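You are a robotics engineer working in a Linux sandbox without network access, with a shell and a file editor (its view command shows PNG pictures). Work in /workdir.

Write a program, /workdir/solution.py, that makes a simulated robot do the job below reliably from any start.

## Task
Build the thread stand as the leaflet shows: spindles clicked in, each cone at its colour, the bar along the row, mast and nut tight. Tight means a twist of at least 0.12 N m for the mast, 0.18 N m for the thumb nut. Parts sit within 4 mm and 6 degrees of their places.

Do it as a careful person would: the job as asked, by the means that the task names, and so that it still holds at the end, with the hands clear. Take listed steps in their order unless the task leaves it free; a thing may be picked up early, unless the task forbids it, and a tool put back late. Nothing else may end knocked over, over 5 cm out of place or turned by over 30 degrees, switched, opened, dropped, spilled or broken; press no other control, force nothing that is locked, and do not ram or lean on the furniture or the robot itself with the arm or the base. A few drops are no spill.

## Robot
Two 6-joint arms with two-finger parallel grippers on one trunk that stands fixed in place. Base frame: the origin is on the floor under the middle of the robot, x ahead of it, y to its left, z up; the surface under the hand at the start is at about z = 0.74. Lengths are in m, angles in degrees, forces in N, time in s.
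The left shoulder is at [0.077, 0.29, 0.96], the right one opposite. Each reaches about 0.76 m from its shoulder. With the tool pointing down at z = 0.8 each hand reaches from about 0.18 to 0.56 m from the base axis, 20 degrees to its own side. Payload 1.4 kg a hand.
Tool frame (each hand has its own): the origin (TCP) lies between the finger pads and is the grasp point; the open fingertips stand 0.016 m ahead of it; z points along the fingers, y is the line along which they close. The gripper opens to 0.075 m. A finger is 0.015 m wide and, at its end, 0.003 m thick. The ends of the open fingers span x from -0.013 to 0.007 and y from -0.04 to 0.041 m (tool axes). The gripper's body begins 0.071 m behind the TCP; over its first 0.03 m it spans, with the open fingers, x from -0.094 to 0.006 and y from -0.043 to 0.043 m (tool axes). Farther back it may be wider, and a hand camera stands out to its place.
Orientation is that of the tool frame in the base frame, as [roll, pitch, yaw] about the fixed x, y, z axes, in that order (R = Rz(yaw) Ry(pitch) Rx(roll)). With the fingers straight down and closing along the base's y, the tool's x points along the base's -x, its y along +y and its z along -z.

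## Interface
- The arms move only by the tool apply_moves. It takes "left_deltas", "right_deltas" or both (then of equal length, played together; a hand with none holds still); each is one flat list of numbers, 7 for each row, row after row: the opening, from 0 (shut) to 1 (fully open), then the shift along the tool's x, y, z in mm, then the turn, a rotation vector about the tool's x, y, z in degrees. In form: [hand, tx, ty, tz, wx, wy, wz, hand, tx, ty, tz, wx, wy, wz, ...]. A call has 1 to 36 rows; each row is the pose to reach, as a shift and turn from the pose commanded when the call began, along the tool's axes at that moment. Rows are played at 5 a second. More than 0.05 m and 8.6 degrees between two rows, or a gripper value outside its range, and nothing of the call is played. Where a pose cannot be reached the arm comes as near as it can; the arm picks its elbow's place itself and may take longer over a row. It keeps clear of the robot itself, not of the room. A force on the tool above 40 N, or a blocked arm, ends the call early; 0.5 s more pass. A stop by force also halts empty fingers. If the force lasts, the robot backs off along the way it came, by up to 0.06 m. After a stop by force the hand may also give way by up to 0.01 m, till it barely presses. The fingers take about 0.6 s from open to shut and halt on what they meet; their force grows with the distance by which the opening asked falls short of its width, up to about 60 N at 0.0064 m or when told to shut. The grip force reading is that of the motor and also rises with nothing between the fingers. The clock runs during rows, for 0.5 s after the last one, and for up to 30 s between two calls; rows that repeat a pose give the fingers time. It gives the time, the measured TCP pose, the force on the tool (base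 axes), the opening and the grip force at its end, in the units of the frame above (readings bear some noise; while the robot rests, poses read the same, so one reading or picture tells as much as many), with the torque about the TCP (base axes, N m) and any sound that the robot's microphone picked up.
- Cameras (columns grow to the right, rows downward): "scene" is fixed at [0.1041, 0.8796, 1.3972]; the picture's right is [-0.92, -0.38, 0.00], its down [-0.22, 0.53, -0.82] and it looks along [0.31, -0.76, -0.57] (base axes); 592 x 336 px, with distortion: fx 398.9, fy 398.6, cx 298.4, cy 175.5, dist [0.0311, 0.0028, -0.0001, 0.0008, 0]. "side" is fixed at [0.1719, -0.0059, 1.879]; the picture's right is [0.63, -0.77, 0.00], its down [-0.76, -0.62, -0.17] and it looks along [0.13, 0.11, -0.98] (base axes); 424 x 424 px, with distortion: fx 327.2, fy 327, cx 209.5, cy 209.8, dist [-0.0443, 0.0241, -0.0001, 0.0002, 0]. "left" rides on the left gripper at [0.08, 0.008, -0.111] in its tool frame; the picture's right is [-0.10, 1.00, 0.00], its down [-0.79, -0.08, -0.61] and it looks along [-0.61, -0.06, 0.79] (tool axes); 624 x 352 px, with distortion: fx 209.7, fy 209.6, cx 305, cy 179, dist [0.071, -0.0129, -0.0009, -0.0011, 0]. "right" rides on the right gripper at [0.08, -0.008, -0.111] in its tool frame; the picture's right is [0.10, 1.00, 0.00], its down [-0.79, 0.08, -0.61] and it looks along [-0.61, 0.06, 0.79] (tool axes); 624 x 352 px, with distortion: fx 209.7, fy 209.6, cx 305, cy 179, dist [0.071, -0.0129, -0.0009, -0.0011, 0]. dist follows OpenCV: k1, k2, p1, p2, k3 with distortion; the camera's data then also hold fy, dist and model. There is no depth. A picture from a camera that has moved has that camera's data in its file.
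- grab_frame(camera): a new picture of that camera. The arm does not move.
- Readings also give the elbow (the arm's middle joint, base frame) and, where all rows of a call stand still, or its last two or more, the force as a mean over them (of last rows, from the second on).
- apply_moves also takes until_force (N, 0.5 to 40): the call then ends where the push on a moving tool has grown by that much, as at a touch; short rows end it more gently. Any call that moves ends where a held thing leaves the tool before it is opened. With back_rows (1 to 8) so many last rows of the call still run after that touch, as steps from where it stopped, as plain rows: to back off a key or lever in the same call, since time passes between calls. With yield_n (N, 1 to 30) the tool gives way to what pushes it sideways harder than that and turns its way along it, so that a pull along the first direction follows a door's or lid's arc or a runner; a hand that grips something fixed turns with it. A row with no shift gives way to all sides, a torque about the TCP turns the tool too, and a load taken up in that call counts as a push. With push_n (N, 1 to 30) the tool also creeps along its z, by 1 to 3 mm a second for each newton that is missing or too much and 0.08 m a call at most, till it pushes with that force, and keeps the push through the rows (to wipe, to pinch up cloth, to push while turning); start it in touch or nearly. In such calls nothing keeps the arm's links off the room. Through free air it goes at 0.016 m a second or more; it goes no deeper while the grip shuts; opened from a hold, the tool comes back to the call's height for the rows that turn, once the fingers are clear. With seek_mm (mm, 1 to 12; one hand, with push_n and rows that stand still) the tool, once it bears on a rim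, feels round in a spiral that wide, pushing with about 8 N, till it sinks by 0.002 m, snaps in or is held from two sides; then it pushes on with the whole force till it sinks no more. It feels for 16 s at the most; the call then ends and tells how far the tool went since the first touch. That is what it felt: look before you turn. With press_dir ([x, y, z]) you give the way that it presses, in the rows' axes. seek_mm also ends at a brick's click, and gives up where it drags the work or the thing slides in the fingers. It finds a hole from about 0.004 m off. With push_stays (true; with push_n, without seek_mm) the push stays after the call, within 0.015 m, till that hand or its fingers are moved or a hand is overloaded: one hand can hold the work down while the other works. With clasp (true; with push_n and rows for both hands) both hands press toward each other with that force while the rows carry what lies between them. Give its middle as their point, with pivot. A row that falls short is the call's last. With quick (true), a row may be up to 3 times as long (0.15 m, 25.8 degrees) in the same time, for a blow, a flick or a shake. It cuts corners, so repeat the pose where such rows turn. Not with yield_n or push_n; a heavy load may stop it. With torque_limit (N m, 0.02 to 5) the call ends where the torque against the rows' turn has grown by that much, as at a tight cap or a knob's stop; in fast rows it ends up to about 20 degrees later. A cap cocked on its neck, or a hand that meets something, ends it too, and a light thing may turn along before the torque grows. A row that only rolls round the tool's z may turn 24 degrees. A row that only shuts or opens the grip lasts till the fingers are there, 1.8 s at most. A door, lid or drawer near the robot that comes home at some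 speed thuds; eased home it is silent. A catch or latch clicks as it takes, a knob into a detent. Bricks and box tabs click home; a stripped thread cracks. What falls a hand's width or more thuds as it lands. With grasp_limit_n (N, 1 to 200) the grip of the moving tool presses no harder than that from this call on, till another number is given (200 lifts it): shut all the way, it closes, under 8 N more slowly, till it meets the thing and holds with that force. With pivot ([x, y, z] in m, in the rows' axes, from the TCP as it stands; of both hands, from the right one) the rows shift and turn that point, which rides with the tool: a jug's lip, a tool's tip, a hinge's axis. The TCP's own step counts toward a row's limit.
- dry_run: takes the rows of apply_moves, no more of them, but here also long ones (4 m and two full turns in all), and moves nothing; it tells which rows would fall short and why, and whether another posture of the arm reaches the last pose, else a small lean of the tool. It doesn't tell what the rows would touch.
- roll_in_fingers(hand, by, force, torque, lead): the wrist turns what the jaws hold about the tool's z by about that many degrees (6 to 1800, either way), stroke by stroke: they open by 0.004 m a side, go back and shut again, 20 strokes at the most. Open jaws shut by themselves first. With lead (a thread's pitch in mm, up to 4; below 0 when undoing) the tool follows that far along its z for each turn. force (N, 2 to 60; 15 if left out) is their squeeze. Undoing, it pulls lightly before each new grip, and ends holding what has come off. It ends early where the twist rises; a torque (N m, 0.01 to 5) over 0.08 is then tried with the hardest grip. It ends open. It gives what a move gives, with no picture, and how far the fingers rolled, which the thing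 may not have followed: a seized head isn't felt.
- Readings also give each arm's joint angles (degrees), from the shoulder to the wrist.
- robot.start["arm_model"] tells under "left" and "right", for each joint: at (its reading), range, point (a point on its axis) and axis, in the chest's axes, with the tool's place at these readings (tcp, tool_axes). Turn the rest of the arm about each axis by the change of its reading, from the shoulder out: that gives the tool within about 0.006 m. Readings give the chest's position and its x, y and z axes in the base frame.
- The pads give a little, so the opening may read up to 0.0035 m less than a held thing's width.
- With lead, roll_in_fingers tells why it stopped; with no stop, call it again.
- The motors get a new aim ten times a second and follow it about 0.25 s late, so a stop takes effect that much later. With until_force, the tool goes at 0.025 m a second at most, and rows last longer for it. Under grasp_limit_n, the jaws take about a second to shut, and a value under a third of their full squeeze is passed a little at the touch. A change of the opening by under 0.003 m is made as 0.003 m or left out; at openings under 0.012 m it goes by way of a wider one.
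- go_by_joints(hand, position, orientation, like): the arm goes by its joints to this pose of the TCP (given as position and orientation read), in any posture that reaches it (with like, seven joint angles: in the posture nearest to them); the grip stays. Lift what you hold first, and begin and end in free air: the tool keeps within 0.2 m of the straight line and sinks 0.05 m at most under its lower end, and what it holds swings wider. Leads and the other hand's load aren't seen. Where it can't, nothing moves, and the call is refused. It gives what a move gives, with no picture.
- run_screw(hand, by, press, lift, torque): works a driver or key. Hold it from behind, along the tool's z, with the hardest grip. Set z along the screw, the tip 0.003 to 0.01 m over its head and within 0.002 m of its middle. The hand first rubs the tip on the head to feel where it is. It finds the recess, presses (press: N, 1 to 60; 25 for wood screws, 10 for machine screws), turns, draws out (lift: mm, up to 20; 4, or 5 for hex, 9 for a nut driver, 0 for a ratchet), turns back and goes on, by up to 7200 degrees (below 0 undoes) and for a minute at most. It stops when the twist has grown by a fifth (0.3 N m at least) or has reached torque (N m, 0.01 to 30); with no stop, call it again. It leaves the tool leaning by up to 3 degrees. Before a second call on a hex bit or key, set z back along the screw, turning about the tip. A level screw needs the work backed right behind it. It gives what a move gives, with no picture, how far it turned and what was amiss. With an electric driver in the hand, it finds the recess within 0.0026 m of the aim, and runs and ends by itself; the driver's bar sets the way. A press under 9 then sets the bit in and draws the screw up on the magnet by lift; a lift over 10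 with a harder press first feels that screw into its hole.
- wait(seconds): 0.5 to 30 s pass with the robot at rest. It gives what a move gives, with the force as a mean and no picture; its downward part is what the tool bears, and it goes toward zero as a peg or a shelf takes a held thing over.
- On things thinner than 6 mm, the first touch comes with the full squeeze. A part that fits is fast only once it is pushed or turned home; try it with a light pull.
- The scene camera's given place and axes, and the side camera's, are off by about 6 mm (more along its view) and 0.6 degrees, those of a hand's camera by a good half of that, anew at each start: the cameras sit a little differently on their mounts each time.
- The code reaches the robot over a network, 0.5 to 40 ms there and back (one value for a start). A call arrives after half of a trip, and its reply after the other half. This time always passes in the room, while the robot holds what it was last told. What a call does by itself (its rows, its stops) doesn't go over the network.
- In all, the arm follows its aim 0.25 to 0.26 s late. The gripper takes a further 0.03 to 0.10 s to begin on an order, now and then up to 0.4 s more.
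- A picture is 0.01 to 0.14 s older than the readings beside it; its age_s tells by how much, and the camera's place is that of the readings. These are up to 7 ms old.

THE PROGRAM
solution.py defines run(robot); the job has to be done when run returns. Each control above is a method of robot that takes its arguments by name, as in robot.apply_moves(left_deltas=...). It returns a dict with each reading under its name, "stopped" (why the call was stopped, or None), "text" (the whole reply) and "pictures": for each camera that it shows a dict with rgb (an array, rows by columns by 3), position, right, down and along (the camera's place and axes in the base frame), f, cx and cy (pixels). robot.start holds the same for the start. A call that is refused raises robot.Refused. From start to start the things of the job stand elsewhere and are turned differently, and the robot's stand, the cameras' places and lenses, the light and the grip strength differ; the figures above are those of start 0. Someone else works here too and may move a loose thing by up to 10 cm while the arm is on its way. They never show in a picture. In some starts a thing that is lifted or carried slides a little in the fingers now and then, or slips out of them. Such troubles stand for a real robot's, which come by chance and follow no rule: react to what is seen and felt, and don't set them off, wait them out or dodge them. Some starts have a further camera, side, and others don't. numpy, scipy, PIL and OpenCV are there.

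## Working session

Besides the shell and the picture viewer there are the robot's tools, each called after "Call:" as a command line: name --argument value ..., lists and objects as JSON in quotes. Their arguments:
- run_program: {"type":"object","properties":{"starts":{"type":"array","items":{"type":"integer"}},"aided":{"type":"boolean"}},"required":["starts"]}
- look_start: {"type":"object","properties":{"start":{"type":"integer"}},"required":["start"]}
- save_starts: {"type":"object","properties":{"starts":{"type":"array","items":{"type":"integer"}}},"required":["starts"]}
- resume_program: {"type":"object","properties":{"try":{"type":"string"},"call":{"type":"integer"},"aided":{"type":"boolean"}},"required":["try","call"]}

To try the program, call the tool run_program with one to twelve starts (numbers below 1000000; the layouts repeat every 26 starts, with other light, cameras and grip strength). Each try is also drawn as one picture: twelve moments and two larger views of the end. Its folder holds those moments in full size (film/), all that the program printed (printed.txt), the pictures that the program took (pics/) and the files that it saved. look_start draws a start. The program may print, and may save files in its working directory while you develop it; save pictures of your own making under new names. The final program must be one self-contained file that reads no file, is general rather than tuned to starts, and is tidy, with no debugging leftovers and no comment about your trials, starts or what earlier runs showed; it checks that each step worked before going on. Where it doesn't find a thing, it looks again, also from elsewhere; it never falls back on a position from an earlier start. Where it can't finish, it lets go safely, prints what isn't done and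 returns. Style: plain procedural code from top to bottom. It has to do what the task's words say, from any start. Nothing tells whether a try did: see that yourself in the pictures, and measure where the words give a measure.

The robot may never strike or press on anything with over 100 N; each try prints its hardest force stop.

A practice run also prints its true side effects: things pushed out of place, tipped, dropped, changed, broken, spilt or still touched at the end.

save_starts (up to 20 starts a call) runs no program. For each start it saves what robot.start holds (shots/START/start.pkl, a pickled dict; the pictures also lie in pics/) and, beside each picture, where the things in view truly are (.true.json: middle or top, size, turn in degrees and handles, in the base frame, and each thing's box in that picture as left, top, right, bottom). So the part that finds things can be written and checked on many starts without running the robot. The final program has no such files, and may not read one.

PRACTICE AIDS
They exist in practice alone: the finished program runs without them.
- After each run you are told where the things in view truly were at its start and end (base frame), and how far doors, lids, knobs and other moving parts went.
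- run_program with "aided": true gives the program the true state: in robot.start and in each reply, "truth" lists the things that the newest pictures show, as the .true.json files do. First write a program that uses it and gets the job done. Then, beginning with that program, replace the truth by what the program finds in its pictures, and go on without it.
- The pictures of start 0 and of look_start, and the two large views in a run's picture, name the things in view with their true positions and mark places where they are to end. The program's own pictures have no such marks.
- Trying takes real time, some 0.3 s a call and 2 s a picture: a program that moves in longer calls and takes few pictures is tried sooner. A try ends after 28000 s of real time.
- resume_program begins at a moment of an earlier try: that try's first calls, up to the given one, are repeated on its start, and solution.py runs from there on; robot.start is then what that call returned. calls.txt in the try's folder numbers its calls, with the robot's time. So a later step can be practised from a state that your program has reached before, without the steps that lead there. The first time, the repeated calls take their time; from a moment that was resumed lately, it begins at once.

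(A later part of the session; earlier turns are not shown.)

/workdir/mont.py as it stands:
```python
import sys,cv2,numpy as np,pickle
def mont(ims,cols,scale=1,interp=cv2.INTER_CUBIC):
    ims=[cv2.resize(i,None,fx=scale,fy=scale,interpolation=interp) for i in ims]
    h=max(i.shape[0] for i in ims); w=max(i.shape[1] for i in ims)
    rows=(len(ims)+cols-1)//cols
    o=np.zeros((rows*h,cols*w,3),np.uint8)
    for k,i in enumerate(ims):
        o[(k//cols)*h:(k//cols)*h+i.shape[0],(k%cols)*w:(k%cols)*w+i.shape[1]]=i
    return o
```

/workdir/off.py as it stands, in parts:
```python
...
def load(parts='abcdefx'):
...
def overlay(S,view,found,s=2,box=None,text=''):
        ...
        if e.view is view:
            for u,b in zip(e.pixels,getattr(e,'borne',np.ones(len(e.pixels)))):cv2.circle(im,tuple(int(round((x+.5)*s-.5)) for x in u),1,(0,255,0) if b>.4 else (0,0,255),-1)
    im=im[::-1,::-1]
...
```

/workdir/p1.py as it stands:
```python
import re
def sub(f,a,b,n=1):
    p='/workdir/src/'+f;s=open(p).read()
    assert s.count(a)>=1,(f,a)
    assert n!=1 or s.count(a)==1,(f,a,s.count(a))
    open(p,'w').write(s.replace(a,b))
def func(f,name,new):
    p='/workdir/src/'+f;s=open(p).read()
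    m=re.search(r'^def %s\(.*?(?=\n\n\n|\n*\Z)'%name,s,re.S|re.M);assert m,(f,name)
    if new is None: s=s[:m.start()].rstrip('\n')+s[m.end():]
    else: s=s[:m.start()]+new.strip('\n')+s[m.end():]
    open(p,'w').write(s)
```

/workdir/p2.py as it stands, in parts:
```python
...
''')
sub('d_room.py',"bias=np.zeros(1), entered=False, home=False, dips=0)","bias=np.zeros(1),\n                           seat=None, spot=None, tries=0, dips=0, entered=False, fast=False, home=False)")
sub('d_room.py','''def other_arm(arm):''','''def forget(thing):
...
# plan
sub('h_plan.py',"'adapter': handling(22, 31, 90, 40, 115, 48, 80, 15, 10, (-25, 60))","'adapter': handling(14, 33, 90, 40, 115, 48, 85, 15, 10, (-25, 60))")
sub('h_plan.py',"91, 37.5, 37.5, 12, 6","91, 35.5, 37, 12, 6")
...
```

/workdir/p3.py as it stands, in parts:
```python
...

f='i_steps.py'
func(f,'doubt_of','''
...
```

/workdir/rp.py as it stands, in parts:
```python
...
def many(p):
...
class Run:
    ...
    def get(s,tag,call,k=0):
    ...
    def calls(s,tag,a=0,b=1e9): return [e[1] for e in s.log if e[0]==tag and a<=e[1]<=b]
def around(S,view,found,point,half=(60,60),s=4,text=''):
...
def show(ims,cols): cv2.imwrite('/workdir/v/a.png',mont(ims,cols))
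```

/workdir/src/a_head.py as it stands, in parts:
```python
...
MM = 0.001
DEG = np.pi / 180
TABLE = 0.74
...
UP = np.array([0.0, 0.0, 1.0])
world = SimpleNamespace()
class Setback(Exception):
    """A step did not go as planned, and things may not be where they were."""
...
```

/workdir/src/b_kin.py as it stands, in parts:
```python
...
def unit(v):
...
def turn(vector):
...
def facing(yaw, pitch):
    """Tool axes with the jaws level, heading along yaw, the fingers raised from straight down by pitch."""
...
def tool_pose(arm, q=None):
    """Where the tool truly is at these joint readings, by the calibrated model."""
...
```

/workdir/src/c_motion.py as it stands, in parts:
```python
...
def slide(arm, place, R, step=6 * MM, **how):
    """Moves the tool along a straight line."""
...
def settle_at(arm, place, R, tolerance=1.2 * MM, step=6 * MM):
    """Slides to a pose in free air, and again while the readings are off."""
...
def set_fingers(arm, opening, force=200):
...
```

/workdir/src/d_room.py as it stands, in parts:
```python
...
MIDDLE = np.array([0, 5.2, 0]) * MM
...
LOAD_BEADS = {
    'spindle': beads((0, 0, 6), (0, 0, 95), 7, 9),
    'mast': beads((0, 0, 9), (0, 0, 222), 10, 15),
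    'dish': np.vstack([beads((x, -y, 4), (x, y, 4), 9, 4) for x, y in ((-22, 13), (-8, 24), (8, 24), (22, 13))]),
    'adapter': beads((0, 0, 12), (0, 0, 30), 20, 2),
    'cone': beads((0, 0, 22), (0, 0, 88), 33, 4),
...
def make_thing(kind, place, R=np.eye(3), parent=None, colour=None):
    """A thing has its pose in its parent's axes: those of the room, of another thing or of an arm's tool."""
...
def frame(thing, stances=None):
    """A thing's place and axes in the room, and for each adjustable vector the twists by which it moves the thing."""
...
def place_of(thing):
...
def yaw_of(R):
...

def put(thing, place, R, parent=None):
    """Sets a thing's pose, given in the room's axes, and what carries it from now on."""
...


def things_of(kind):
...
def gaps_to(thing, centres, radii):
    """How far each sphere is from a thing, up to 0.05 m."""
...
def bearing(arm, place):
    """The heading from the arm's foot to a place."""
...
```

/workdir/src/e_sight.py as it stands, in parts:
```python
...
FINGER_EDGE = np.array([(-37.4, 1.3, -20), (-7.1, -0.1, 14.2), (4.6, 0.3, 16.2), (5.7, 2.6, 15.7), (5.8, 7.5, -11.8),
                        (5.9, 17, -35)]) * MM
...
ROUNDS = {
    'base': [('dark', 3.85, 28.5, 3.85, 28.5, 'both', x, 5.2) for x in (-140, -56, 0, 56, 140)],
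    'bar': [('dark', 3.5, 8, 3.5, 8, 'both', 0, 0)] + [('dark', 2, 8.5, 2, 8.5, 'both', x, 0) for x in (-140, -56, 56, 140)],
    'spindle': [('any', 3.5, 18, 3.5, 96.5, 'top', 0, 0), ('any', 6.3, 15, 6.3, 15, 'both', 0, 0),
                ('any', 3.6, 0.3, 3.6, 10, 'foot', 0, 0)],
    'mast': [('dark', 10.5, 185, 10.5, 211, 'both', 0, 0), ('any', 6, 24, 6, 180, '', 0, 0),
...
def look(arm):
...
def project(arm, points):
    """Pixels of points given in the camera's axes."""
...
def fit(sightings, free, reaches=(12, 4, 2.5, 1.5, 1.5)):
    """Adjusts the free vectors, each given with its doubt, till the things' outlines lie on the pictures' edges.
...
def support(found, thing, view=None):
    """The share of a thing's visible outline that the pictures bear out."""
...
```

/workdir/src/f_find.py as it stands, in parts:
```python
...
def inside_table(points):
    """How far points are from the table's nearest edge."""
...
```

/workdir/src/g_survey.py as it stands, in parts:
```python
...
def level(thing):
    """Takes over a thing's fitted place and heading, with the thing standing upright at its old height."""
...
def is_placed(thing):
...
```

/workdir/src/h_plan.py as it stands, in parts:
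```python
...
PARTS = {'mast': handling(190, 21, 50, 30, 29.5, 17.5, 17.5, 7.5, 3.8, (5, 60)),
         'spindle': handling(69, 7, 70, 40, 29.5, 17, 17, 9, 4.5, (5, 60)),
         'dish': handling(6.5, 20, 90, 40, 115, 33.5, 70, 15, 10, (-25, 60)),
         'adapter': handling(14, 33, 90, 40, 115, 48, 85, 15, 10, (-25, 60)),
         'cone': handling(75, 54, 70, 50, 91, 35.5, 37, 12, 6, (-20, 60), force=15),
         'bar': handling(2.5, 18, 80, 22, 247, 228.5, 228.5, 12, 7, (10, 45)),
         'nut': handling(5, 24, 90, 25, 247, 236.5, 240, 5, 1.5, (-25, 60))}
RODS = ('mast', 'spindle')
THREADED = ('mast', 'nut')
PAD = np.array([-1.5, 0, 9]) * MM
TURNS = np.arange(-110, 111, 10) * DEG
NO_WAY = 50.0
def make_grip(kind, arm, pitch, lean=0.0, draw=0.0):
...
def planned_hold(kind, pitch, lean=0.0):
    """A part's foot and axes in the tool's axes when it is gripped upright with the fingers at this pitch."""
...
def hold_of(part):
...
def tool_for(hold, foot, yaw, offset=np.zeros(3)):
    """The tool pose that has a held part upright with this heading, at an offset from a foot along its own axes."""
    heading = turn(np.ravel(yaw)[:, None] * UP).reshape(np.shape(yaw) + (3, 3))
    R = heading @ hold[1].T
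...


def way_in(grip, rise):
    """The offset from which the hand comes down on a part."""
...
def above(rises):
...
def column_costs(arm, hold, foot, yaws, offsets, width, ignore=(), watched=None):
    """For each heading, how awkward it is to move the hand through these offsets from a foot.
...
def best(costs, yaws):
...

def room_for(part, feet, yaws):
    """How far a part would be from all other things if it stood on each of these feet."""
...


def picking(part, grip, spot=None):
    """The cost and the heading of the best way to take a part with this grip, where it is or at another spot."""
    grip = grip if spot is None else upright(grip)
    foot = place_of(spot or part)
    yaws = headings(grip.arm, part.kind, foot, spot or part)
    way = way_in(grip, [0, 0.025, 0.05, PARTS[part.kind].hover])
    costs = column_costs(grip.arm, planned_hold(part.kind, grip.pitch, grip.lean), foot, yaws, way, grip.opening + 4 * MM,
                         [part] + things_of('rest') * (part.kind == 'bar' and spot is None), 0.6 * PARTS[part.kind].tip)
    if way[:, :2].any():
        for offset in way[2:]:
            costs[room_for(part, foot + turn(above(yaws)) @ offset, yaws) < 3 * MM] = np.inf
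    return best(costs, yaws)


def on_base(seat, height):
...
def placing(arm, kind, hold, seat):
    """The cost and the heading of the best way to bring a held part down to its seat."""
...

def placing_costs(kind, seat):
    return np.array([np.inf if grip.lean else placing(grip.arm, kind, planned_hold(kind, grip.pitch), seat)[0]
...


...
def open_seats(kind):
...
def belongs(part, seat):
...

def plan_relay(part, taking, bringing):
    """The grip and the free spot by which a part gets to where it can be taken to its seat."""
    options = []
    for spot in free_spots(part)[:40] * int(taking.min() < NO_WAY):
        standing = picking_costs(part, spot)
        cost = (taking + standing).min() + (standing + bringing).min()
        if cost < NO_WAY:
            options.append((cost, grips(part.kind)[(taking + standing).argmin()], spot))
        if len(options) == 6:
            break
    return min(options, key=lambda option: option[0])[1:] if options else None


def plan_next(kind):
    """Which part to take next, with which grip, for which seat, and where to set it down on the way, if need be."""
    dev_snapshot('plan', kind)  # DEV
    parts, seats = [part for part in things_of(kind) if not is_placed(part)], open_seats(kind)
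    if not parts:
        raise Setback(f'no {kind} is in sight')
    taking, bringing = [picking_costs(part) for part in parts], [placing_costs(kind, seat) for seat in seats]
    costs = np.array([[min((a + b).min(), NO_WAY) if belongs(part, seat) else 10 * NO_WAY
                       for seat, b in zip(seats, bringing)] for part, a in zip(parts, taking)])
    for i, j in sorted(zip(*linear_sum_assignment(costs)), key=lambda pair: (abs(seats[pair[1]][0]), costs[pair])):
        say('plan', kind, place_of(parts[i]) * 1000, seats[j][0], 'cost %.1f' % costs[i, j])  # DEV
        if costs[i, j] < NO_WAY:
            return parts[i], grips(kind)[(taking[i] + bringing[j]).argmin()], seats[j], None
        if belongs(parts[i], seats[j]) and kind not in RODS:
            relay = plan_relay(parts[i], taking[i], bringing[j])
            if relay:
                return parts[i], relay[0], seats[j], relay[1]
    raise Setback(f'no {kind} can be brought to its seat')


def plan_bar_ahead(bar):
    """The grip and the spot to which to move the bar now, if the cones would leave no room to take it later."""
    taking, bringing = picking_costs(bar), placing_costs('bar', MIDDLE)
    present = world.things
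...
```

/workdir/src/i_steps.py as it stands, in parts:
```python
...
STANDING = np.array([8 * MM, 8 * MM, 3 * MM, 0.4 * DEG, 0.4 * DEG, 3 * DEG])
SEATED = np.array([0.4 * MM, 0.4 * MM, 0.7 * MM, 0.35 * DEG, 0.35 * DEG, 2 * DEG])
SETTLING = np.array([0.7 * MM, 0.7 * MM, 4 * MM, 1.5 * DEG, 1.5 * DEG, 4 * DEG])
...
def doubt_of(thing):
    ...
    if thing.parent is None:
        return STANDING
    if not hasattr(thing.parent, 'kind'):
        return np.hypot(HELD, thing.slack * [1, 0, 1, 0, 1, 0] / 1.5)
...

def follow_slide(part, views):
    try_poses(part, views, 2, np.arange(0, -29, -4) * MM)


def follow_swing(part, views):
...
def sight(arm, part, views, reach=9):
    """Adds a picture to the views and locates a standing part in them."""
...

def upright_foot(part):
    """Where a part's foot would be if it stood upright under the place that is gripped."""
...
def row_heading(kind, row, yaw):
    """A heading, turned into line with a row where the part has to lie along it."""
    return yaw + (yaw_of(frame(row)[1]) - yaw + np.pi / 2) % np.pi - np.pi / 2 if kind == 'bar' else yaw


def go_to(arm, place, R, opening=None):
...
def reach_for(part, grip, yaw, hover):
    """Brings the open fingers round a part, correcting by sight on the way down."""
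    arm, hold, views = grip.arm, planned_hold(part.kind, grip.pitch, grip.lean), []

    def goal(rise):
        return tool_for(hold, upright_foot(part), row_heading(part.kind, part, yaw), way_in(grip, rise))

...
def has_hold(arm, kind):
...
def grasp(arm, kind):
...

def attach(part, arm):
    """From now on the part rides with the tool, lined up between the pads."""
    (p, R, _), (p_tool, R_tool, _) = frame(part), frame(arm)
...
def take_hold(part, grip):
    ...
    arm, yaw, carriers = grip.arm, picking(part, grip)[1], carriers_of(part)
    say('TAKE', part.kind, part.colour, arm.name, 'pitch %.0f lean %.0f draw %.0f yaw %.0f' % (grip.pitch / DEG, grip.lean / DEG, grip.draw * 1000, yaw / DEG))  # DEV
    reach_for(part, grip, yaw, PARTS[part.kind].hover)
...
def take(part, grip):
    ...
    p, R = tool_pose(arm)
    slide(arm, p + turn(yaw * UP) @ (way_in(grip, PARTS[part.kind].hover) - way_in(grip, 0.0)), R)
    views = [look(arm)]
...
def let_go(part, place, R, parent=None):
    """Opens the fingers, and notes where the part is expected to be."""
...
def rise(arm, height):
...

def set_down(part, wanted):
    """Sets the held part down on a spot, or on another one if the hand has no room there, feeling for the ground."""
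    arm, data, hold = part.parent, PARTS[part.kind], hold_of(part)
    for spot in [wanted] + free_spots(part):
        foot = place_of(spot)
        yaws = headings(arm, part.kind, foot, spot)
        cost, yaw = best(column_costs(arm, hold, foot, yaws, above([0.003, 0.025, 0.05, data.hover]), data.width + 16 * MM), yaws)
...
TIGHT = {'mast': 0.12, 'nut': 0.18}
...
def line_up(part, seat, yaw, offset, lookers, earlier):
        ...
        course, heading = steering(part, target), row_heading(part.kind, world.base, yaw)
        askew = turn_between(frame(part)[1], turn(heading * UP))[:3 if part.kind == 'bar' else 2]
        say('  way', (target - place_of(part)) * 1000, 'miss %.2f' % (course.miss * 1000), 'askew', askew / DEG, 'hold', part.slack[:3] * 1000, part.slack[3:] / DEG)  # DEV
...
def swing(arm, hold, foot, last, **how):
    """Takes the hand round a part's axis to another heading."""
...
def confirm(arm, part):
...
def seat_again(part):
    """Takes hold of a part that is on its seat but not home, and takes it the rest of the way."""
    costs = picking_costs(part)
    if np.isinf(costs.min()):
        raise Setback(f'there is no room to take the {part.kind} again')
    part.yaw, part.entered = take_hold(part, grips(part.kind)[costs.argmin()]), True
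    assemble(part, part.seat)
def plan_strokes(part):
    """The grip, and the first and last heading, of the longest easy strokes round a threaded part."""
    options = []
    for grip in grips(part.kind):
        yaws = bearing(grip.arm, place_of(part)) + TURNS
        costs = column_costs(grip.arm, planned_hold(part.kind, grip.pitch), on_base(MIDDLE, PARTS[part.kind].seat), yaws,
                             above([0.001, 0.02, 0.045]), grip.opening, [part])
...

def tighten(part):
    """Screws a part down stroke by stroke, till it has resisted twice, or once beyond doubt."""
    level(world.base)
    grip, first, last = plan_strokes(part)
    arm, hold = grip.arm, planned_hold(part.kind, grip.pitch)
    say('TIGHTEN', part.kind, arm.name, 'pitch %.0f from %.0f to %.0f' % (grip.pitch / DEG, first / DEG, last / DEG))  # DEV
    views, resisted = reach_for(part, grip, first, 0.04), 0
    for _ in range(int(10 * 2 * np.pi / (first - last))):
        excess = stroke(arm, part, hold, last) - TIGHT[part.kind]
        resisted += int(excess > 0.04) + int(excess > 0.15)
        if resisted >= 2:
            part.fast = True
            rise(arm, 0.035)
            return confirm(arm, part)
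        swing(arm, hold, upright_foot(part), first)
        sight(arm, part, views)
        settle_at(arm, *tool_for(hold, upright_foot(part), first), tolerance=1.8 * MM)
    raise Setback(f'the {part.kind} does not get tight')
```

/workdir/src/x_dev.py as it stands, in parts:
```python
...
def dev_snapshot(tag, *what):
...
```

```bash
cd /workdir; export OMP_NUM_THREADS=1 OPENBLAS_NUM_THREADS=1; cat > u16.py <<'E'
from rp import *
# the survey pictures round a place
R=Run(sys.argv[1]);S=R.S
views,=R.get('stock',int(sys.argv[2]));p=np.array(eval(sys.argv[3]));ims=[]
for v in views:
    eye,axes,_=S.frame(v.arm.camera,v.stances);c=(p-eye)@axes;u=S.project(v.arm,c)
    if c[2]>0.05 and 10<u[0]<614 and 10<u[1]<342: ims.append((np.linalg.norm(c),around(S,v,[],p,(50,40),3,'%s %.2f'%(v.arm.name,np.linalg.norm(c)))))
ims.sort(key=lambda e:e[0]);print(len(views),len(ims))
show([i for _,i in ims[:8]],4)
E
python3 u16.py 046_start19 380 "(0.463,0.291,0.745)"
```

```text
15 11
```

View /workdir/v/a.png

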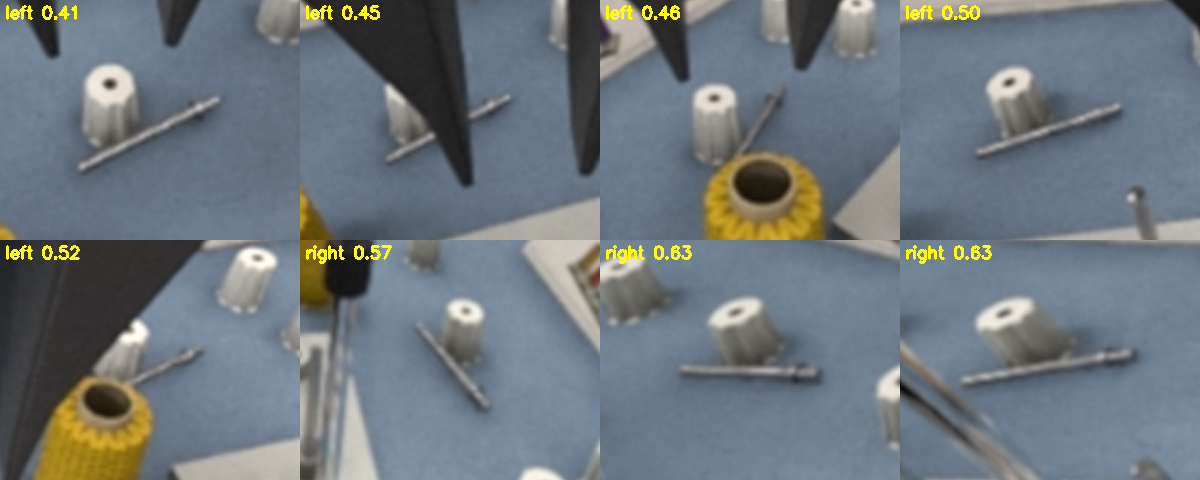

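```bash
cd /workdir; cat t5.py; cat lay.py | head -30
```

```text
from off import *
import time,fake
from lay import truth
S=load('abcdefghx');S.DEV.on=False;S.TEXT=[];S.say=lambda *a:S.TEXT.append(' '.join(map(str,a)));w=S.world;D=S.DEG
def layout(s):
    init(S,pickle.load(open(f'shots/{s}/start.pkl','rb')));T=truth(s);sp=[]
    for t in T:
        n=t['name'];p=[*t['centre'][:2],0.74];R=S.turn(t['yaw']*D*S.UP)
        if 'base' in n:w.base=S.make_thing('base',p,R);w.things.append(w.base)
        elif 'bar' in n:w.things+=[S.make_thing('bar',np.add(p,[0,0,.014]),R),S.make_thing('rest',p,R)]
        elif 'spindle' in n:sp.append((p,R))
        elif 'thread cone' in n:w.things.append(S.make_thing('cone',p,colour=n.split()[0]))
        else:w.things.append(S.make_thing(n.split()[1],p))
    p,R=max(sp,key=lambda x:x[0][1]);rack=S.make_thing('rack',p+R@[.09,0,0],R);w.things.append(rack)
    w.things+=[S.make_thing('mast' if k==2 else 'spindle',[k*.045,0,.01],parent=rack) for k in range(-2,3)]
    w.things.append(S.make_thing('nut',p+R@[.17,.07,0]))
    S.play=None
if __name__=='__main__':
  for s in eval(sys.argv[1]):
    layout(s);t=time.time();out=''
    for kind in('mast','spindle','dish','adapter','cone','bar','nut'):
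        out+=' '+kind[:3]
        if kind=='cone':
            bar=S.things_of('bar')[0];r=S.plan_bar_ahead(bar)
            if r:g,spot=r;S.put(bar,spot.place,spot.R);out+=' [bar %s%.0f L%.0f to %s %.0f]'%(g.arm.name[0],g.pitch/D,g.draw*1000,spot.place[:2],S.yaw_of(spot.R)/D)
        for k in range(9):
            if not S.open_seats(kind):break
            if all(S.is_placed(p) for p in S.things_of(kind)):break
            try:part,g,seat,spot=S.plan_next(kind)
            except S.Setback as e:out+=' FAIL';break
            out+=' %s%.0f'%(g.arm.name[0],g.pitch/D)+('L%.0f'%(g.draw*1000) if g.lean else '')
            if spot is not None:S.put(part,spot.place,spot.R);out+='*';continue
            out+='/%.0f'%float(S.TEXT[-1].split()[-1])
            S.put(part,S.on_base(seat,S.PARTS[kind].seat),w.base.R,w.base)
    print(s,out,round(time.time()-t),flush=True)
import json,glob,pickle,numpy as np,os
from mont import *
def truth(s):
    out={}
    for f in glob.glob(f'shots/{s}/pics/*.true.json'):
        for t in json.load(open(f))['things']:
            out[(t['name'],tuple(t['centre']))]=t
    return list(out.values())
if __name__=='__main__':
    from collections import defaultdict
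    D=defaultdict(list)
    for s in sorted(int(x) for x in os.listdir('shots')):
        T=truth(s)
        d=pickle.load(open(f'shots/{s}/start.pkl','rb'))
        b=[t for t in T if t['name']=='thread stand base'][0]
        print(s,list(d['pictures']),b['centre'],b['yaw'],d['chest position'],len(T))
        for t in T: D[t['name']].append(t['centre']+[t['yaw']]+t['size'])
    for k,v in D.items():
        v=np.array(v); print(k,len(v),v.min(0),v.max(0))
```

```bash
cd /workdir; export OMP_NUM_THREADS=1 OPENBLAS_NUM_THREADS=1; cat > t10.py <<'E'
from t5 import *
np.set_printoptions(precision=1,suppress=True,linewidth=200)
PH=[-60,-50,-45,50,55,60,65,70,80]
def scene(s,kind):
    layout(s)
    order=['mast','spindle','dish','adapter','cone','bar','nut']
    for k in order[:order.index(kind)+1]:
        seats=[S.MIDDLE] if k in('mast','bar','nut') else S.SEATS
        for p,seat in zip(S.things_of(k),seats):
            S.put(p,S.on_base(seat,S.PARTS[k].seat),w.base.R,w.base)
    return seats
for kind in ('mast','spindle','adapter','cone','nut'):
    tab=[];bad=[]
    for s in range(0,26,1):
        seats=scene(s,kind)
        for seat in seats:
            keep=w.things;w.things=[t for t in keep if not(t.kind==kind and abs(t.place[0]-seat[0])<.01)]
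            row=[min(S.placing(a,kind,S.planned_hold(kind,ph*D),seat)[0] for a in w.arms) for ph in PH];tab.append(row);w.things=keep
            if not np.isfinite(row[5:]).any():bad.append((s,seat[0]))
    tab=np.array(tab);print(kind,PH,np.isfinite(tab).mean(0)*100,'bad>=60',bad,flush=True)
E
time python3 t10.py
```

```text
mast [-60, -50, -45, 50, 55, 60, 65, 70, 80] [  0.   0.   0. 100. 100. 100. 100. 100. 100.] bad>=60 []
spindle [-60, -50, -45, 50, 55, 60, 65, 70, 80] [ 74.   77.9  78.8 100.  100.  100.   99.  100.   46.2] bad>=60 []
adapter [-60, -50, -45, 50, 55, 60, 65, 70, 80] [ 55.8  63.5  70.2 100.  100.  100.  100.  100.   59.6] bad>=60 []
cone [-60, -50, -45, 50, 55, 60, 65, 70, 80] [ 50.   50.   50.  100.  100.   64.4  97.1  97.1  95.2] bad>=60 [(19, np.float64(-0.056)), (21, np.float64(-0.056))]
nut [-60, -50, -45, 50, 55, 60, 65, 70, 80] [  0.   0.   0. 100. 100. 100. 100. 100. 100.] bad>=60 []
real	3m51.111s
user	3m48.449s
sys	0m0.222s
```

```bash
cd /workdir; export OMP_NUM_THREADS=1 OPENBLAS_NUM_THREADS=1; cat > t11.py <<'E'
from t5 import *
layout(0);w.things=[]
yaws=np.arange(0,360,15)*D
for pitch in (-30,-20,0,30):
    print('pitch',pitch)
    for x in (0.22,0.3,0.38,0.46,0.54,0.62):
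        row=''
        for y in (-0.45,-0.3,-0.15,0,0.15,0.3,0.45):
            ok=np.zeros(24,bool)
            for a in w.arms:
                hold=S.planned_hold('bar',pitch*D);g=S.make_grip('bar',a,pitch*D)
                ok|=np.isfinite(S.column_costs(a,hold,np.array([x,y,.74]),yaws,S.above([0,.025,.06]),0.025))
            row+=' '+''.join('#' if o else '.' for o in np.roll(ok,12))
        print(x,row)
E
time python3 t11.py
```

```text
pitch -30
0.22  .....#############...... .......###########...... .......###########...... ........#########....... .......###########...... .......###########...... .......#############....
0.3  .##################..... ...###################.. ......################.. ...##...####.####...##.. ...################..... ...###################.. ......##################
0.38  ..######......#####..... ....#######...#######... .#....#####.....#######. .####..###.....###..#### ..#######.....#####....# ....#######...#######... ......#####......######.
0.46  ...###..........###..... ....####.........####... ......###..........###.. ..##...##.......##...##. ...###..........###..... ....####.........####... ......###..........###..
0.54  ...##............##..... ....###...........###... ......##............##.. ..#...................#. ...##............##..... ....###...........###... ......##............##..
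0.62  ...#...............#.... ....#...............#... .....#...............#.. ........................ ...#...............#.... ....#...............#... .....#...............#..
pitch -20
0.22  .....############....... ........#########....... ........#########....... ........#########....... ........#########....... ........#########....... ........############....
0.3  ..#################..... ....#################... ##....#################. .######.#########.###### #.#################....# ....#################... ......#################.
0.38  ..#################..... ....#################... .#....#################. .#####.####...####.##### ..#################....# ....#################... ......#################.
0.46  ...####........####..... ....######.....######... ......####........####.. ..##...##.......##...##. ...####........####..... ....######.....######... ......####........####..
0.54  ...###...........##..... ....###...........###... ......##...........###.. ..#...................#. ...###...........##..... ....###...........###... ......##...........###..
0.62  ........................ ........................ ........................ ........................ ........................ ........................ ........................
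pitch 0
0.22  .......#......##........ ........................ .........#######........ .........#######........ .........#######........ ........................ .........##......#......
0.3  ..################...... ....#################... .##....################. .####################### ..################....## ....#################... .......################.
0.38  ...################..... .....###############.... ......################.. ..#####################. ...################..... .....###############.... ......################..
0.46  ...################..... .....###############.... ......################.. ..####.####...####.####. ...################..... .....###############.... ......################..
0.54  ....###.........###..... .....###############.... ......###.........###... ........................ ....###.........###..... .....###############.... ......###.........###...
0.62  ........................ ........................ ........................ ........................ ........................ ........................ ........................
pitch 30
0.22  ........................ ........................ ........................ ........................ ........................ ........................ ........................
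0.3  ....######...####....... ......####.....####..... ..########.....######... ..########.....########. ....######.....########. ......####.....####..... ........####...######...
0.38  ....##############...... ......#############..... ....#################... ...###################.. ....#################... ......#############..... .......##############...
0.46  ....##############...... ......#############..... .......##############... ....#################... ....##############...... ......#############..... .......##############...
0.54  .....#############...... ......#############..... .......#############.... ......#############..... .....#############...... ......#############..... .......#############....
0.62  ........#######......... ........#########....... ..........#######....... ........................ ........#######......... ........#########....... ..........#######.......
real	0m5.693s
user	0m5.459s
sys	0m0.086s
```

```bash
cd /workdir; export OMP_NUM_THREADS=1 OPENBLAS_NUM_THREADS=1; cat > u17.py <<'E'
from rp import *
S=None
for n,c in [('046_start21',950),('046_start19',356),('046_start15',1136),('046_start15',483),('046_start15',955),('046_start1',742),('046_start1',1034),('043_start1',628)]:
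    try:
        R=Run(n,S);S=R.S;R.get('fit',c-8)
    except Exception as e: print(n,e);continue
    M={k:v for k,v in many(R.dir+'/moves.pkl')}
    out=[]
    for k in range(c-4,c+1):
        if k in M:
            out.append([ (S.tool_pose(a,m[1])[0]*1000).round() for a,m in zip(S.world.arms,M[k])])
    out=np.array(out);i=np.abs(np.diff(out,axis=0)).sum((0,2)).argmax()
    print(n,c,out[:,i].tolist())
E
python3 u17.py; python3 u16.py 046_start21 960 "(0.22,0.36,0.745)" ; ls runs/046_start21/film
```

```text
046_start21 950 [[266.0, 340.0, 831.0], [267.0, 340.0, 900.0], [349.0, 261.0, 990.0]]
046_start19 356 [[518.0, 9.0, 830.0], [516.0, 10.0, 893.0], [355.0, 259.0, 922.0]]
046_start15 1136 [[393.0, -200.0, 758.0], [388.0, -202.0, 833.0], [403.0, -164.0, 859.0]]
046_start15 483 [[281.0, -180.0, 763.0], [282.0, -179.0, 763.0], [282.0, -180.0, 763.0], [283.0, -181.0, 854.0]]
046_start15 955 [[283.0, 419.0, 829.0], [284.0, 420.0, 831.0], [285.0, 420.0, 831.0], [285.0, 419.0, 883.0]]
046_start1 742 [[307.0, 270.0, 830.0], [307.0, 270.0, 830.0], [309.0, 271.0, 892.0]]
046_start1 1034 [[354.0, -121.0, 1061.0], [283.0, 20.0, 1060.0], [238.0, -564.0, 1091.0]]
12 4
00_0s.png
01_58s.png
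02_148s.png
03_265s.png
04_415s.png
05_639s.png
06_881s.png
07_1147s.png
08_1415s.png
09_1760s.png
10_2187s.png
11_2611s.pngTraceback (most recent call last):
  File "/workdir/u17.py", line 7, in <module>
    M={k:v for k,v in many(R.dir+'/moves.pkl')}
                      ~~~~^^^^^^^^^^^^^^^^^^^^
  File "/workdir/rp.py", line 5, in many
    out=[];f=open(p,'rb')
             ~~~~^^^^^^^^
FileNotFoundError: [Errno 2] No such file or directory: '/workdir/runs/043_start1/moves.pkl'
```

```bash
cd /workdir; python3 - <<'E'
from p1 import *
sub('d_room.py','''def put(thing, place, R, parent=None):''','''def posed(yaw, tilt):
    """The axes of a thing whose top leans toward a heading by a tilt."""
    return turn(np.multiply.outer(yaw, UP)) @ turn([0, tilt, 0])


def lies(thing):
    return thing.parent is None and thing.R[2, 2] < 0.7


def put(thing, place, R, parent=None):''')
f='h_plan.py'
sub(f,'''RODS = ('mast', 'spindle')
''','''# For a part on its side: the height of its axis, how far below that the fingertips go, where along it its middle is,
# and where it can be gripped.
LYING = {kind: SimpleNamespace(height=height * MM, wrap=wrap * MM, middle=middle * MM, holds=np.array(holds) * MM)
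         for kind, height, wrap, middle, *holds in (
             ('mast', 10, 8, 115, 198), ('spindle', 5, 5.3, 50, 75, 88, 55, 35), ('adapter', 16, 7, 21, 19),
             ('cone', 28, 7, 56, 62, 78), ('nut', 12, 7, 9, 9))}
LYING_PITCHES = np.array([-40, -35, -30, -25, -20, -10, 0, 10, 20, 30, 40]) * DEG
RODS = ('mast', 'spindle')
''')
func(f,'make_grip','''
def tip_over(hold, sense, at):
    """A hold with the part turned forward or back by a right angle, about a point of its axis."""
    axes = hold[1] @ posed(0, sense * 90 * DEG)
    return hold[0] + at * (hold[1][:, 2] - axes[:, 2]), axes


def make_grip(kind, arm, pitch, lean=0.0, draw=0.0, sense=0, at=None):
    """A way to take a part that stands, or that lies with its top ahead (sense 1) or behind (sense -1).

    hold is the part's foot and axes in the tool's axes; stand is the same as if it stood under the gripped point.
    """
    at = at or PARTS[kind].tip
    R = turn([-lean, 0, 0]) @ facing(0, pitch)
    height = at - (LYING[kind].wrap if sense else 17 * MM * abs(lean)) - (FINGER_EDGE[1:3] * [1, 0, 1] @ R[2]).min()
    stand = -R.T @ [-R[0] @ PAD, (height - 4 * MM) * np.tan(lean), height], R.T
    cost = abs(at - LYING[kind].holds[0]) / 0.02 if sense else (pitch / (25 * DEG) - 1) ** 2 + abs(draw) / (8 * MM)
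    return SimpleNamespace(kind=kind, arm=arm, pitch=pitch, lean=lean, draw=draw, sense=sense, at=at, cost=cost, stand=stand,
                           hold=tip_over(stand, sense, at), opening=PARTS[kind].opening + 1.2 * abs(draw) - 4 * MM * abs(sense))
''')
func(f,'upright',None)
func(f,'grips','''
def grips(part):
    """The ways to take a part. To stay off the robot's body, the hand may lean aside and draw the bar over as it shuts."""
    if lies(part):
        return [make_grip(part.kind, arm, pitch, sense=sense, at=at) for arm in world.arms for pitch in LYING_PITCHES
                for sense in (1, -1) for at in LYING[part.kind].holds]
    slants = [(0, 0)] + [(13 * DEG * side, draw * MM * side) for side in (1, -1) for draw in (7, 14)] * (part.kind == 'bar')
    return [make_grip(part.kind, arm, pitch, *slant) for arm in world.arms for pitch in PARTS[part.kind].pitches for slant in slants]
''')
func(f,'planned_hold','''
def upright_foot(part, grip):
    """Where a part's foot would be if it stood upright under the point that is gripped."""
    p, R, _ = frame(part)
    return p + (R[:, 2] - UP) * grip.at
''')
sub(f,"heading = turn(np.ravel(yaw)[:, None] * UP).reshape(np.shape(yaw) + (3, 3))","heading = posed(np.ravel(yaw), 0).reshape(np.shape(yaw) + (3, 3))")
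func(f,'headings','''
def headings(arm, kind, foot, row, sense=0):
    """The headings that a part may be handled with; the bar and parts on their sides are gripped along their row."""
    along = yaw_of(frame(row)[1]) + np.array([0, np.pi])
    return along[[int(sense < 0)]] if sense else along if kind == 'bar' else bearing(arm, foot) + TURNS
''')
func(f,'room_for','''
def beads_at(part, feet, axes):
    own = LOAD_BEADS[part.kind]
    return feet[:, None] + own[:, :3] @ np.swapaxes(axes, -1, -2), own[:, 3]


def room_for(part, feet, axes):
    """How far a part would be from all other things in each of these poses."""
    return np.min([gaps_to(thing, *beads_at(part, feet, axes)).min(1) for thing in world.things if thing is not part], 0)
''')
func(f,'picking','''
def picking(part, grip, spot=None):
    """The cost and the heading of the best way to take a part with this grip, where it is or at another spot."""
    grip = make_grip(part.kind, grip.arm, grip.pitch) if spot and grip.lean else grip
    foot, (place, axes, _) = upright_foot(spot or part, grip), frame(spot or part)
    yaws = headings(grip.arm, part.kind, foot, spot or part, grip.sense)
    way = way_in(grip, [5 * MM * abs(grip.sense), 0.025, 0.05, PARTS[part.kind].hover])
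    costs = column_costs(grip.arm, grip.stand, foot, yaws, way, grip.opening + 4 * MM,
                         [part] + things_of('rest') * (part.kind == 'bar' and not spot), grip.at * (1 if grip.sense else 0.6))
    if way[:, :2].any() and np.isfinite(costs).any():
        for offset in way[2:]:
            costs[room_for(part, place + posed(yaws, 0) @ offset, axes) < 3 * MM] = np.inf
    return best(costs, yaws)
''')
func(f,'picking_costs','''
def picking_costs(part, spot=None, wanted=True):
    options = grips(part)
    return np.array([picking(part, grip, spot)[0] + grip.cost if asked else np.inf
                     for grip, asked in zip(options, np.broadcast_to(wanted, len(options)))])
''')
func(f,'placing_costs','''
def placing_costs(part, seat):
    """For each grip, the cost of bringing a part to a seat; the fingers must point down by at least a little."""
    return np.array([np.inf if grip.lean or grip.sense < 0 or grip.hold[1][2, 2] > -0.3 else placing(grip.arm, part.kind, grip.hold, seat)[0]
                     for grip in grips(part)])
''')
func(f,'free_spots','''
def free_spots(part, lying):
    """Places on the table with room for a part to stand or to lie, the middle ones first."""
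    turns = np.arange(0, 360, 30) if lying else [0, 45, 90, 135] if part.kind == 'bar' else [0]
    x, y, yaws = (values.ravel() for values in np.meshgrid(np.arange(0.24, 0.6, 0.04), np.arange(-0.4, 0.46, 0.05), np.array(turns) * DEG))
    feet, axes = np.c_[x, y, np.full(len(x), TABLE)], posed(yaws, lying * 90 * DEG)
    if lying:
        feet += LYING[part.kind].height * UP - LYING[part.kind].holds[0] * axes[..., 2]
    centres, radii = beads_at(part, feet, axes)
    ok = (room_for(part, feet, axes) > (0.015 if lying else 0.03)) & ((inside_table(centres) - radii).min(1) > 0.025)
    order = np.argsort(np.hypot(x - 0.38, y) + lying * world.random.uniform(0, 0.3, len(x)))
    return [make_thing(part.kind, feet[k], axes[k]) for k in order if ok[k]]
''')
func(f,'plan_relay','''
def plan_relay(part, taking, bringing):
    """The grip and the free spot by which a part gets to where it can be taken to its seat."""
    options, wanted = [], (taking < min(np.sort(taking)[10], NO_WAY)) | (bringing < NO_WAY)
    for spot in free_spots(part, lies(part))[:150 if lies(part) else 40] * int(taking.min() < NO_WAY):
        standing = picking_costs(part, spot, wanted | (not lies(part)))
        cost = (taking + standing).min() + (standing + bringing).min()
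        if cost < NO_WAY:
            options.append((cost, grips(part)[(taking + standing).argmin()], spot))
        if len(options) == 6:
            break
    return min(options, key=lambda option: option[0])[1:] if options else None
''')
func(f,'plan_next','''
def plan_next(kind):
    """Which part to take next, with which grip, for which seat, and where to set it down on the way, if need be."""
    dev_snapshot('plan', kind)  # DEV
    parts, seats = [part for part in things_of(kind) if not is_placed(part)], open_seats(kind)
    parts = [part for part in parts if lies(part)] or parts
    if not parts:
        raise Setback(f'no {kind} is in sight')
    taking, bringing = [picking_costs(part) for part in parts], [placing_costs(parts[0], seat) for seat in seats]
    costs = np.array([[min((a + b).min(), NO_WAY) if belongs(part, seat) else 10 * NO_WAY
                       for seat, b in zip(seats, bringing)] for part, a in zip(parts, taking)])
    for i, j in sorted(zip(*linear_sum_assignment(costs)), key=lambda pair: (abs(seats[pair[1]][0]), costs[pair])):
        say('plan', kind, place_of(parts[i]) * 1000, seats[j][0], 'cost %.1f' % costs[i, j])  # DEV
        if costs[i, j] < NO_WAY:
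            return parts[i], grips(parts[i])[(taking[i] + bringing[j]).argmin()], seats[j], None
        if belongs(parts[i], seats[j]) and (kind not in RODS or lies(parts[i])):
            relay = plan_relay(parts[i], taking[i], bringing[j])
            if relay:
                return parts[i], relay[0], seats[j], relay[1]
    raise Setback(f'no {kind} can be brought to its seat')
''')
sub(f,"placing_costs('bar', MIDDLE)","placing_costs(bar, MIDDLE)")
f='i_steps.py'
func(f,'upright_foot',None)
sub(f,'''SEATED = np.array([0.4''','''FALLEN = np.array([3 * MM, 8 * MM, 8 * MM, 4 * DEG, 3 * DEG, 0.4 * DEG])
SEATED = np.array([0.4''')
sub(f,"        return STANDING\n","        return FALLEN if lies(thing) else STANDING\n")
sub(f,"if kind == 'bar' else yaw\n","if kind == 'bar' or lies(row) else yaw\n")
sub(f,'''    arm, hold, views = grip.arm, planned_hold(part.kind, grip.pitch, grip.lean), []''','''    arm, views = grip.arm, []''')
sub(f,"tool_for(hold, upright_foot(part), row_heading","tool_for(grip.stand, upright_foot(part, grip), row_heading")
func(f,'attach','''
def attach(part, grip):
    """From now on the part rides with the tool, lined up between the pads."""
    (p, R, _), (p_tool, R_tool, _) = frame(part), frame(grip.arm)
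    across = np.array([0.0, 1.0, 0.0])
    axis = unit(R_tool.T @ R[:, 2] * (1 - across))
    part.parent, part.R = grip.arm, np.array([np.cross(across, axis), across, axis]).T
    part.place = R_tool.T @ (p + R[:, 2] * grip.at - p_tool) * (1 - across) - axis * grip.at
    part.pivot, part.slack[:] = (grip.at + 5 * MM * (not grip.sense)) * UP, 0
    grip.arm.load = part
''')
sub(f,"    attach(part, arm)\n","    attach(part, grip)\n")
sub(f,"""'pitch %.0f lean %.0f draw %.0f yaw %.0f' % (grip.pitch / DEG,""","""'sense %d at %.0f pitch %.0f lean %.0f draw %.0f yaw %.0f' % (grip.sense, grip.at * 1000, grip.pitch / DEG,""")
sub(f,"""    follow_slide(part, views)
    if not has_hold""","""    follow_slide(part, views)
    if grip.sense:
        follow_swing(part, views)
    if not has_hold""")
func(f,'set_down','''
def spots_for(part, wanted):
    """Where a held part may be left: on the wanted spot, standing elsewhere if it can stand, or on its side."""
    if wanted and (lies(wanted) or part.kind not in RODS):
        yield wanted
    if part.kind not in RODS:
        yield from free_spots(part, False)
    if part.kind in LYING:
        yield from free_spots(part, True)


def set_down(part, wanted):
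    """Sets the held part down on a spot, or on another one if the hand has no room there, feeling for the ground."""
    arm, data = part.parent, PARTS[part.kind]
    for spot in spots_for(part, wanted):
        foot, sense = place_of(spot), lies(spot) * (1 if hold_of(part)[1][0, 2] < 0 else -1)
        yaws = headings(arm, part.kind, foot, spot, sense)
        cost, yaw = best(column_costs(arm, tip_over(hold_of(part), -sense, 0), foot, yaws,
                                      above([5 * MM, 0.025, 0.05, data.hover]), data.width + 16 * MM), yaws)
        if np.isfinite(cost):
            break
    else:
        raise Setback(f'there is no room to set the {part.kind} down')

    def goal(rise):
        return tool_for(tip_over(hold_of(part), -sense, 0), foot + rise * UP, yaw)

    say('SET DOWN', part.kind, foot * 1000, 'sense', sense, 'yaw %.0f' % (yaw / DEG))  # DEV
    go_to(arm, *goal(data.hover))
    follow_slide(part, [look(arm)])
    settle_at(arm, *goal(0.018))
    slide(arm, *goal(-6 * MM), step=2 * MM, free=False)
    say('  down', (place_of(part) - foot) * 1000, arm.wrench)  # DEV
    let_go(part, foot, spot.R if sense else posed(yaw, 0))
    rise(arm, data.hover)
''')
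sub(f,"grips(part.kind)[costs.argmin()]","grips(part)[costs.argmin()]")
sub(f,"for grip in grips(part.kind):","for grip in grips(part):")
sub(f,"""column_costs(grip.arm, planned_hold(part.kind, grip.pitch), on_base(MIDDLE, PARTS[part.kind].seat), yaws,""","""column_costs(grip.arm, grip.hold, on_base(MIDDLE, PARTS[part.kind].seat), yaws,""")
func(f,'stroke','''
def stroke(part, grip, last):
    """Grips a threaded part and turns it to a heading; returns the twist with which it then resists, nan if the grip slips."""
    arm = grip.arm
    grasp(arm, part.kind)
    try:
        swing(arm, grip.hold, upright_foot(part, grip), last, free=False)
    except Setback as setback:
        if 'left the tool' not in str(setback):
            raise
    twist = arm.wrench[5] if has_hold(arm, part.kind) else np.nan
    say('  stroke', arm.wrench, arm.width, 'z %.1f' % (part.slack[2] * 1000), world.heard)  # DEV
    set_fingers(arm, PARTS[part.kind].width + 16 * MM)
    return twist
''')
func(f,'tighten','''
def tighten(part):
    """Screws a part down stroke by stroke, with short ones at the end, till it has resisted twice, or once beyond doubt."""
    level(world.base)
    grip, first, last = plan_strokes(part)
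    arm = grip.arm
    say('TIGHTEN', part.kind, arm.name, 'pitch %.0f from %.0f to %.0f' % (grip.pitch / DEG, first / DEG, last / DEG))  # DEV
    views, resisted, twist = reach_for(part, grip, first, 0.04), 0, 0
    for _ in range(int(10 * 2 * np.pi / (first - last))):
        twist = stroke(part, grip, last if twist < 0.13 else first - 30 * DEG)
        resisted += int(twist > TIGHT[part.kind] + 0.06) + int(twist > TIGHT[part.kind] + 0.17)
        if resisted >= 2:
            part.fast = True
            rise(arm, 0.035)
            return confirm(arm, part)
        swing(arm, grip.hold, upright_foot(part, grip), first)
        sight(arm, part, views)
        settle_at(arm, *tool_for(grip.hold, upright_foot(part, grip), first), tolerance=1.8 * MM)
    raise Setback(f'the {part.kind} does not get tight')
''')
E
sed -i 's/turn(yaw \* UP)/posed(yaw, 0)/g; s/turn(heading \* UP)/posed(heading, 0)/g' src/i_steps.py; grep -n "\* UP)" src/*.py | grep "turn("; python3 build.py dev; python3 lint.py
```

```text
src/f_find.py:136:        thing = make_thing(kind, [*GRID[best[1:]], TABLE + lifts[best[0]] * MM], turn(yaws[best] * UP), colour=colour)
src/g_survey.py:47:        arm.shift += p - foot - turn(swing * UP) @ (seen.place - foot)
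src/g_survey.py:56:    put(thing, [p[0], p[1], thing.place[2]], turn(yaw_of(R) * UP))
2151 lines
unused ['finger', 'os']
```

```bash
cd /workdir; export OMP_NUM_THREADS=1 OPENBLAS_NUM_THREADS=1; python3 - <<'E'
from p1 import *
sub('f_find.py',"turn(yaws[best] * UP)","posed(yaws[best], 0)")
sub('g_survey.py',"turn(swing * UP)","posed(swing, 0)")
sub('g_survey.py',"turn(yaw_of(R) * UP)","posed(yaw_of(R), 0)")
sub('i_steps.py',"first - 30 * DEG","first - 20 * DEG")
E
cat > u18.py <<'E'
from rp import *
S=load('abcdefghijx');S.DEV.on=False
variants={'old':[('brass', 12.2, 4, 12.2, 14, 'both', 0, 0)],
 'boss':[('brass', 12.2, 4, 12.2, 14, 'both', 0, 0),('brass',6.5,0,6.5,4,'foot',0,0),('dark',2.6,14,2.6,14,'both',0,0)],
 'boss2':[('brass', 12.2, 4.6, 12.2, 14, 'both', 0, 0),('brass',6.5,0,6.5,4,'foot',0,0),('dark',2.6,14,2.6,14,'both',0,0)],
 'any':[('any', 12.2, 4.3, 12.2, 14, 'both', 0, 0),('any',6.5,0,6.5,4,'foot',0,0),('dark',2.6,14,2.6,14,'both',0,0)]}
res={k:[] for k in variants}
for n,a,b in [('046_start1',952,1006),('046_start11',1000,1045),('046_start13',1000,1137),('046_start14',1111,1150),('046_start15',1219,1400),('046_start23',943,1050)]:
    R=Run(n,S);cs=sorted(set(R.calls('fit',a,b)));cs=cs[::max(1,len(cs)//6)]
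    for k,v in variants.items():
        S.ROUNDS['nut']=v;row=[]
        for c in cs:
            sg,free,reaches=R.get('fit',c);t=sg[-1][1][-1]
            if t.kind!='nut':continue
            found=S.fit(sg,free,reaches);row.append('/'.join('%.0f'%(100*S.support(found,t,v_)) for v_,th in sg if any(x is t for x in th)))
        print(n,k,' '.join(row))
E
python3 u18.py
```

```text
046_start1 old 35 42/32 45/27 48/21 47/27 52/20 46/18 35/17 31/21
046_start1 boss 32 35/40 39/18 41/26 38/29 41/18 40/16 37/20 26/28
046_start1 boss2 26 30/37 33/25 35/30 32/28 38/18 32/22 29/26 28/29
046_start1 any 41 38/47 41/36 35/47 35/50 41/31 36/25 37/44 30/34
046_start11 old 81 81/83 80/83/66 66 61/27 59/26 57/25 61/20 61/22
046_start11 boss 77 77/67 76/67/58 51 45/37 46/28 43/31 45/31 53/23
046_start11 boss2 77 77/56 77/59/53 49 42/32 42/38 42/31 47/27 45/21
046_start11 any 74 74/59 71/50/61 51 51/47 57/42 51/42 54/47 58/47
046_start13 old 80/76 66 64/27 57/26 64/32 64/26 62/12
046_start13 boss 76/62 44 45/32 45/32 47/30 47/29 42/5
046_start13 boss2 76/52 47 45/39 42/38 50/46 49/35 44/12
046_start13 any 63/58 44 53/43 37/32 52/47 51/32 46/23
046_start14 old 73 72/66 73/66/58 46 38/44 58/28 60/28 49/29 55/30
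046_start14 boss 68 68/61 65/58/52 42 26/37 36/30 41/25 36/22 45/26
046_start14 boss2 61 61/57 56/57/52 40 25/51 36/46 44/38 33/42 42/20
046_start14 any 54 55/59 58/56/50 41 47/44 43/20 46/25 44/41 46/27
046_start15 old 56/0 54/36 58/29 51/39 58/31
046_start15 boss 49/30 37/36 42/35 39/33 44/29
046_start15 boss2 40/23 28/47 39/36 40/32 36/39
046_start15 any 62/44 51/27 47/31 56/39 46/37
046_start23 old 78/71 41 31/18 32/21 12/34 34/29 40/27 46/28
046_start23 boss 66/56 26 28/41 32/33 28/32 48/22 34/21 37/20
046_start23 boss2 60/47 40 34/37 33/38 23/27 55/11 35/28 31/36
046_start23 any 55/56 51 50/39 48/64 45/50 52/40 57/54 53/47
```

```bash
cd /workdir; export OMP_NUM_THREADS=1 OPENBLAS_NUM_THREADS=1; cat > u19.py <<'E'
from rp import *
S=load('abcdefghijx');S.DEV.on=False
S.ROUNDS['nut']=eval(sys.argv[1]);ims=[]
for n,c in [('046_start11',1025),('046_start14',1140),('046_start23',975),('046_start15',1250)]:
    R=Run(n,S);sg,free,reaches=R.get('fit',c);t=sg[-1][1][-1];found=S.fit(sg,free,reaches)
    for v,_ in sg[-2:]:
        ims.append(around(S,v,[e for e in found if e.thing is t],S.place_of(t)+[0,0,.006],(22,22) if v.arm is not t.parent else (22,22),7,'%d %.2f'%(R.call,S.support(found,t,v))))
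    print(t.slack[:3]*1e3,t.slack[3:]/S.DEG,t.bias)
show(ims,4)
E
sed -i 's/for x in u),1,/for x in u),1+(s>5),/' off.py; python3 u19.py "[('brass', 12.2, 4, 12.2, 14, 'both', 0, 0),('brass',6.5,0,6.5,4,'foot',0,0),('dark',2.6,14,2.6,14,'both',0,0)]"
```

```text
[ 0.99 -0.05 -0.28] [-0.02 -0.3  -0.01] [0.13]
[ 0.96 -0.09 -0.21] [-0.04 -0.46 -0.01] [0.18]
[ 1.57  0.09 -0.04] [-0.02 -0.53  0.01] [0.14]
[ 2.58 -0.02 -0.26] [-0.05 -0.23 -0.  ] [0.17]
```

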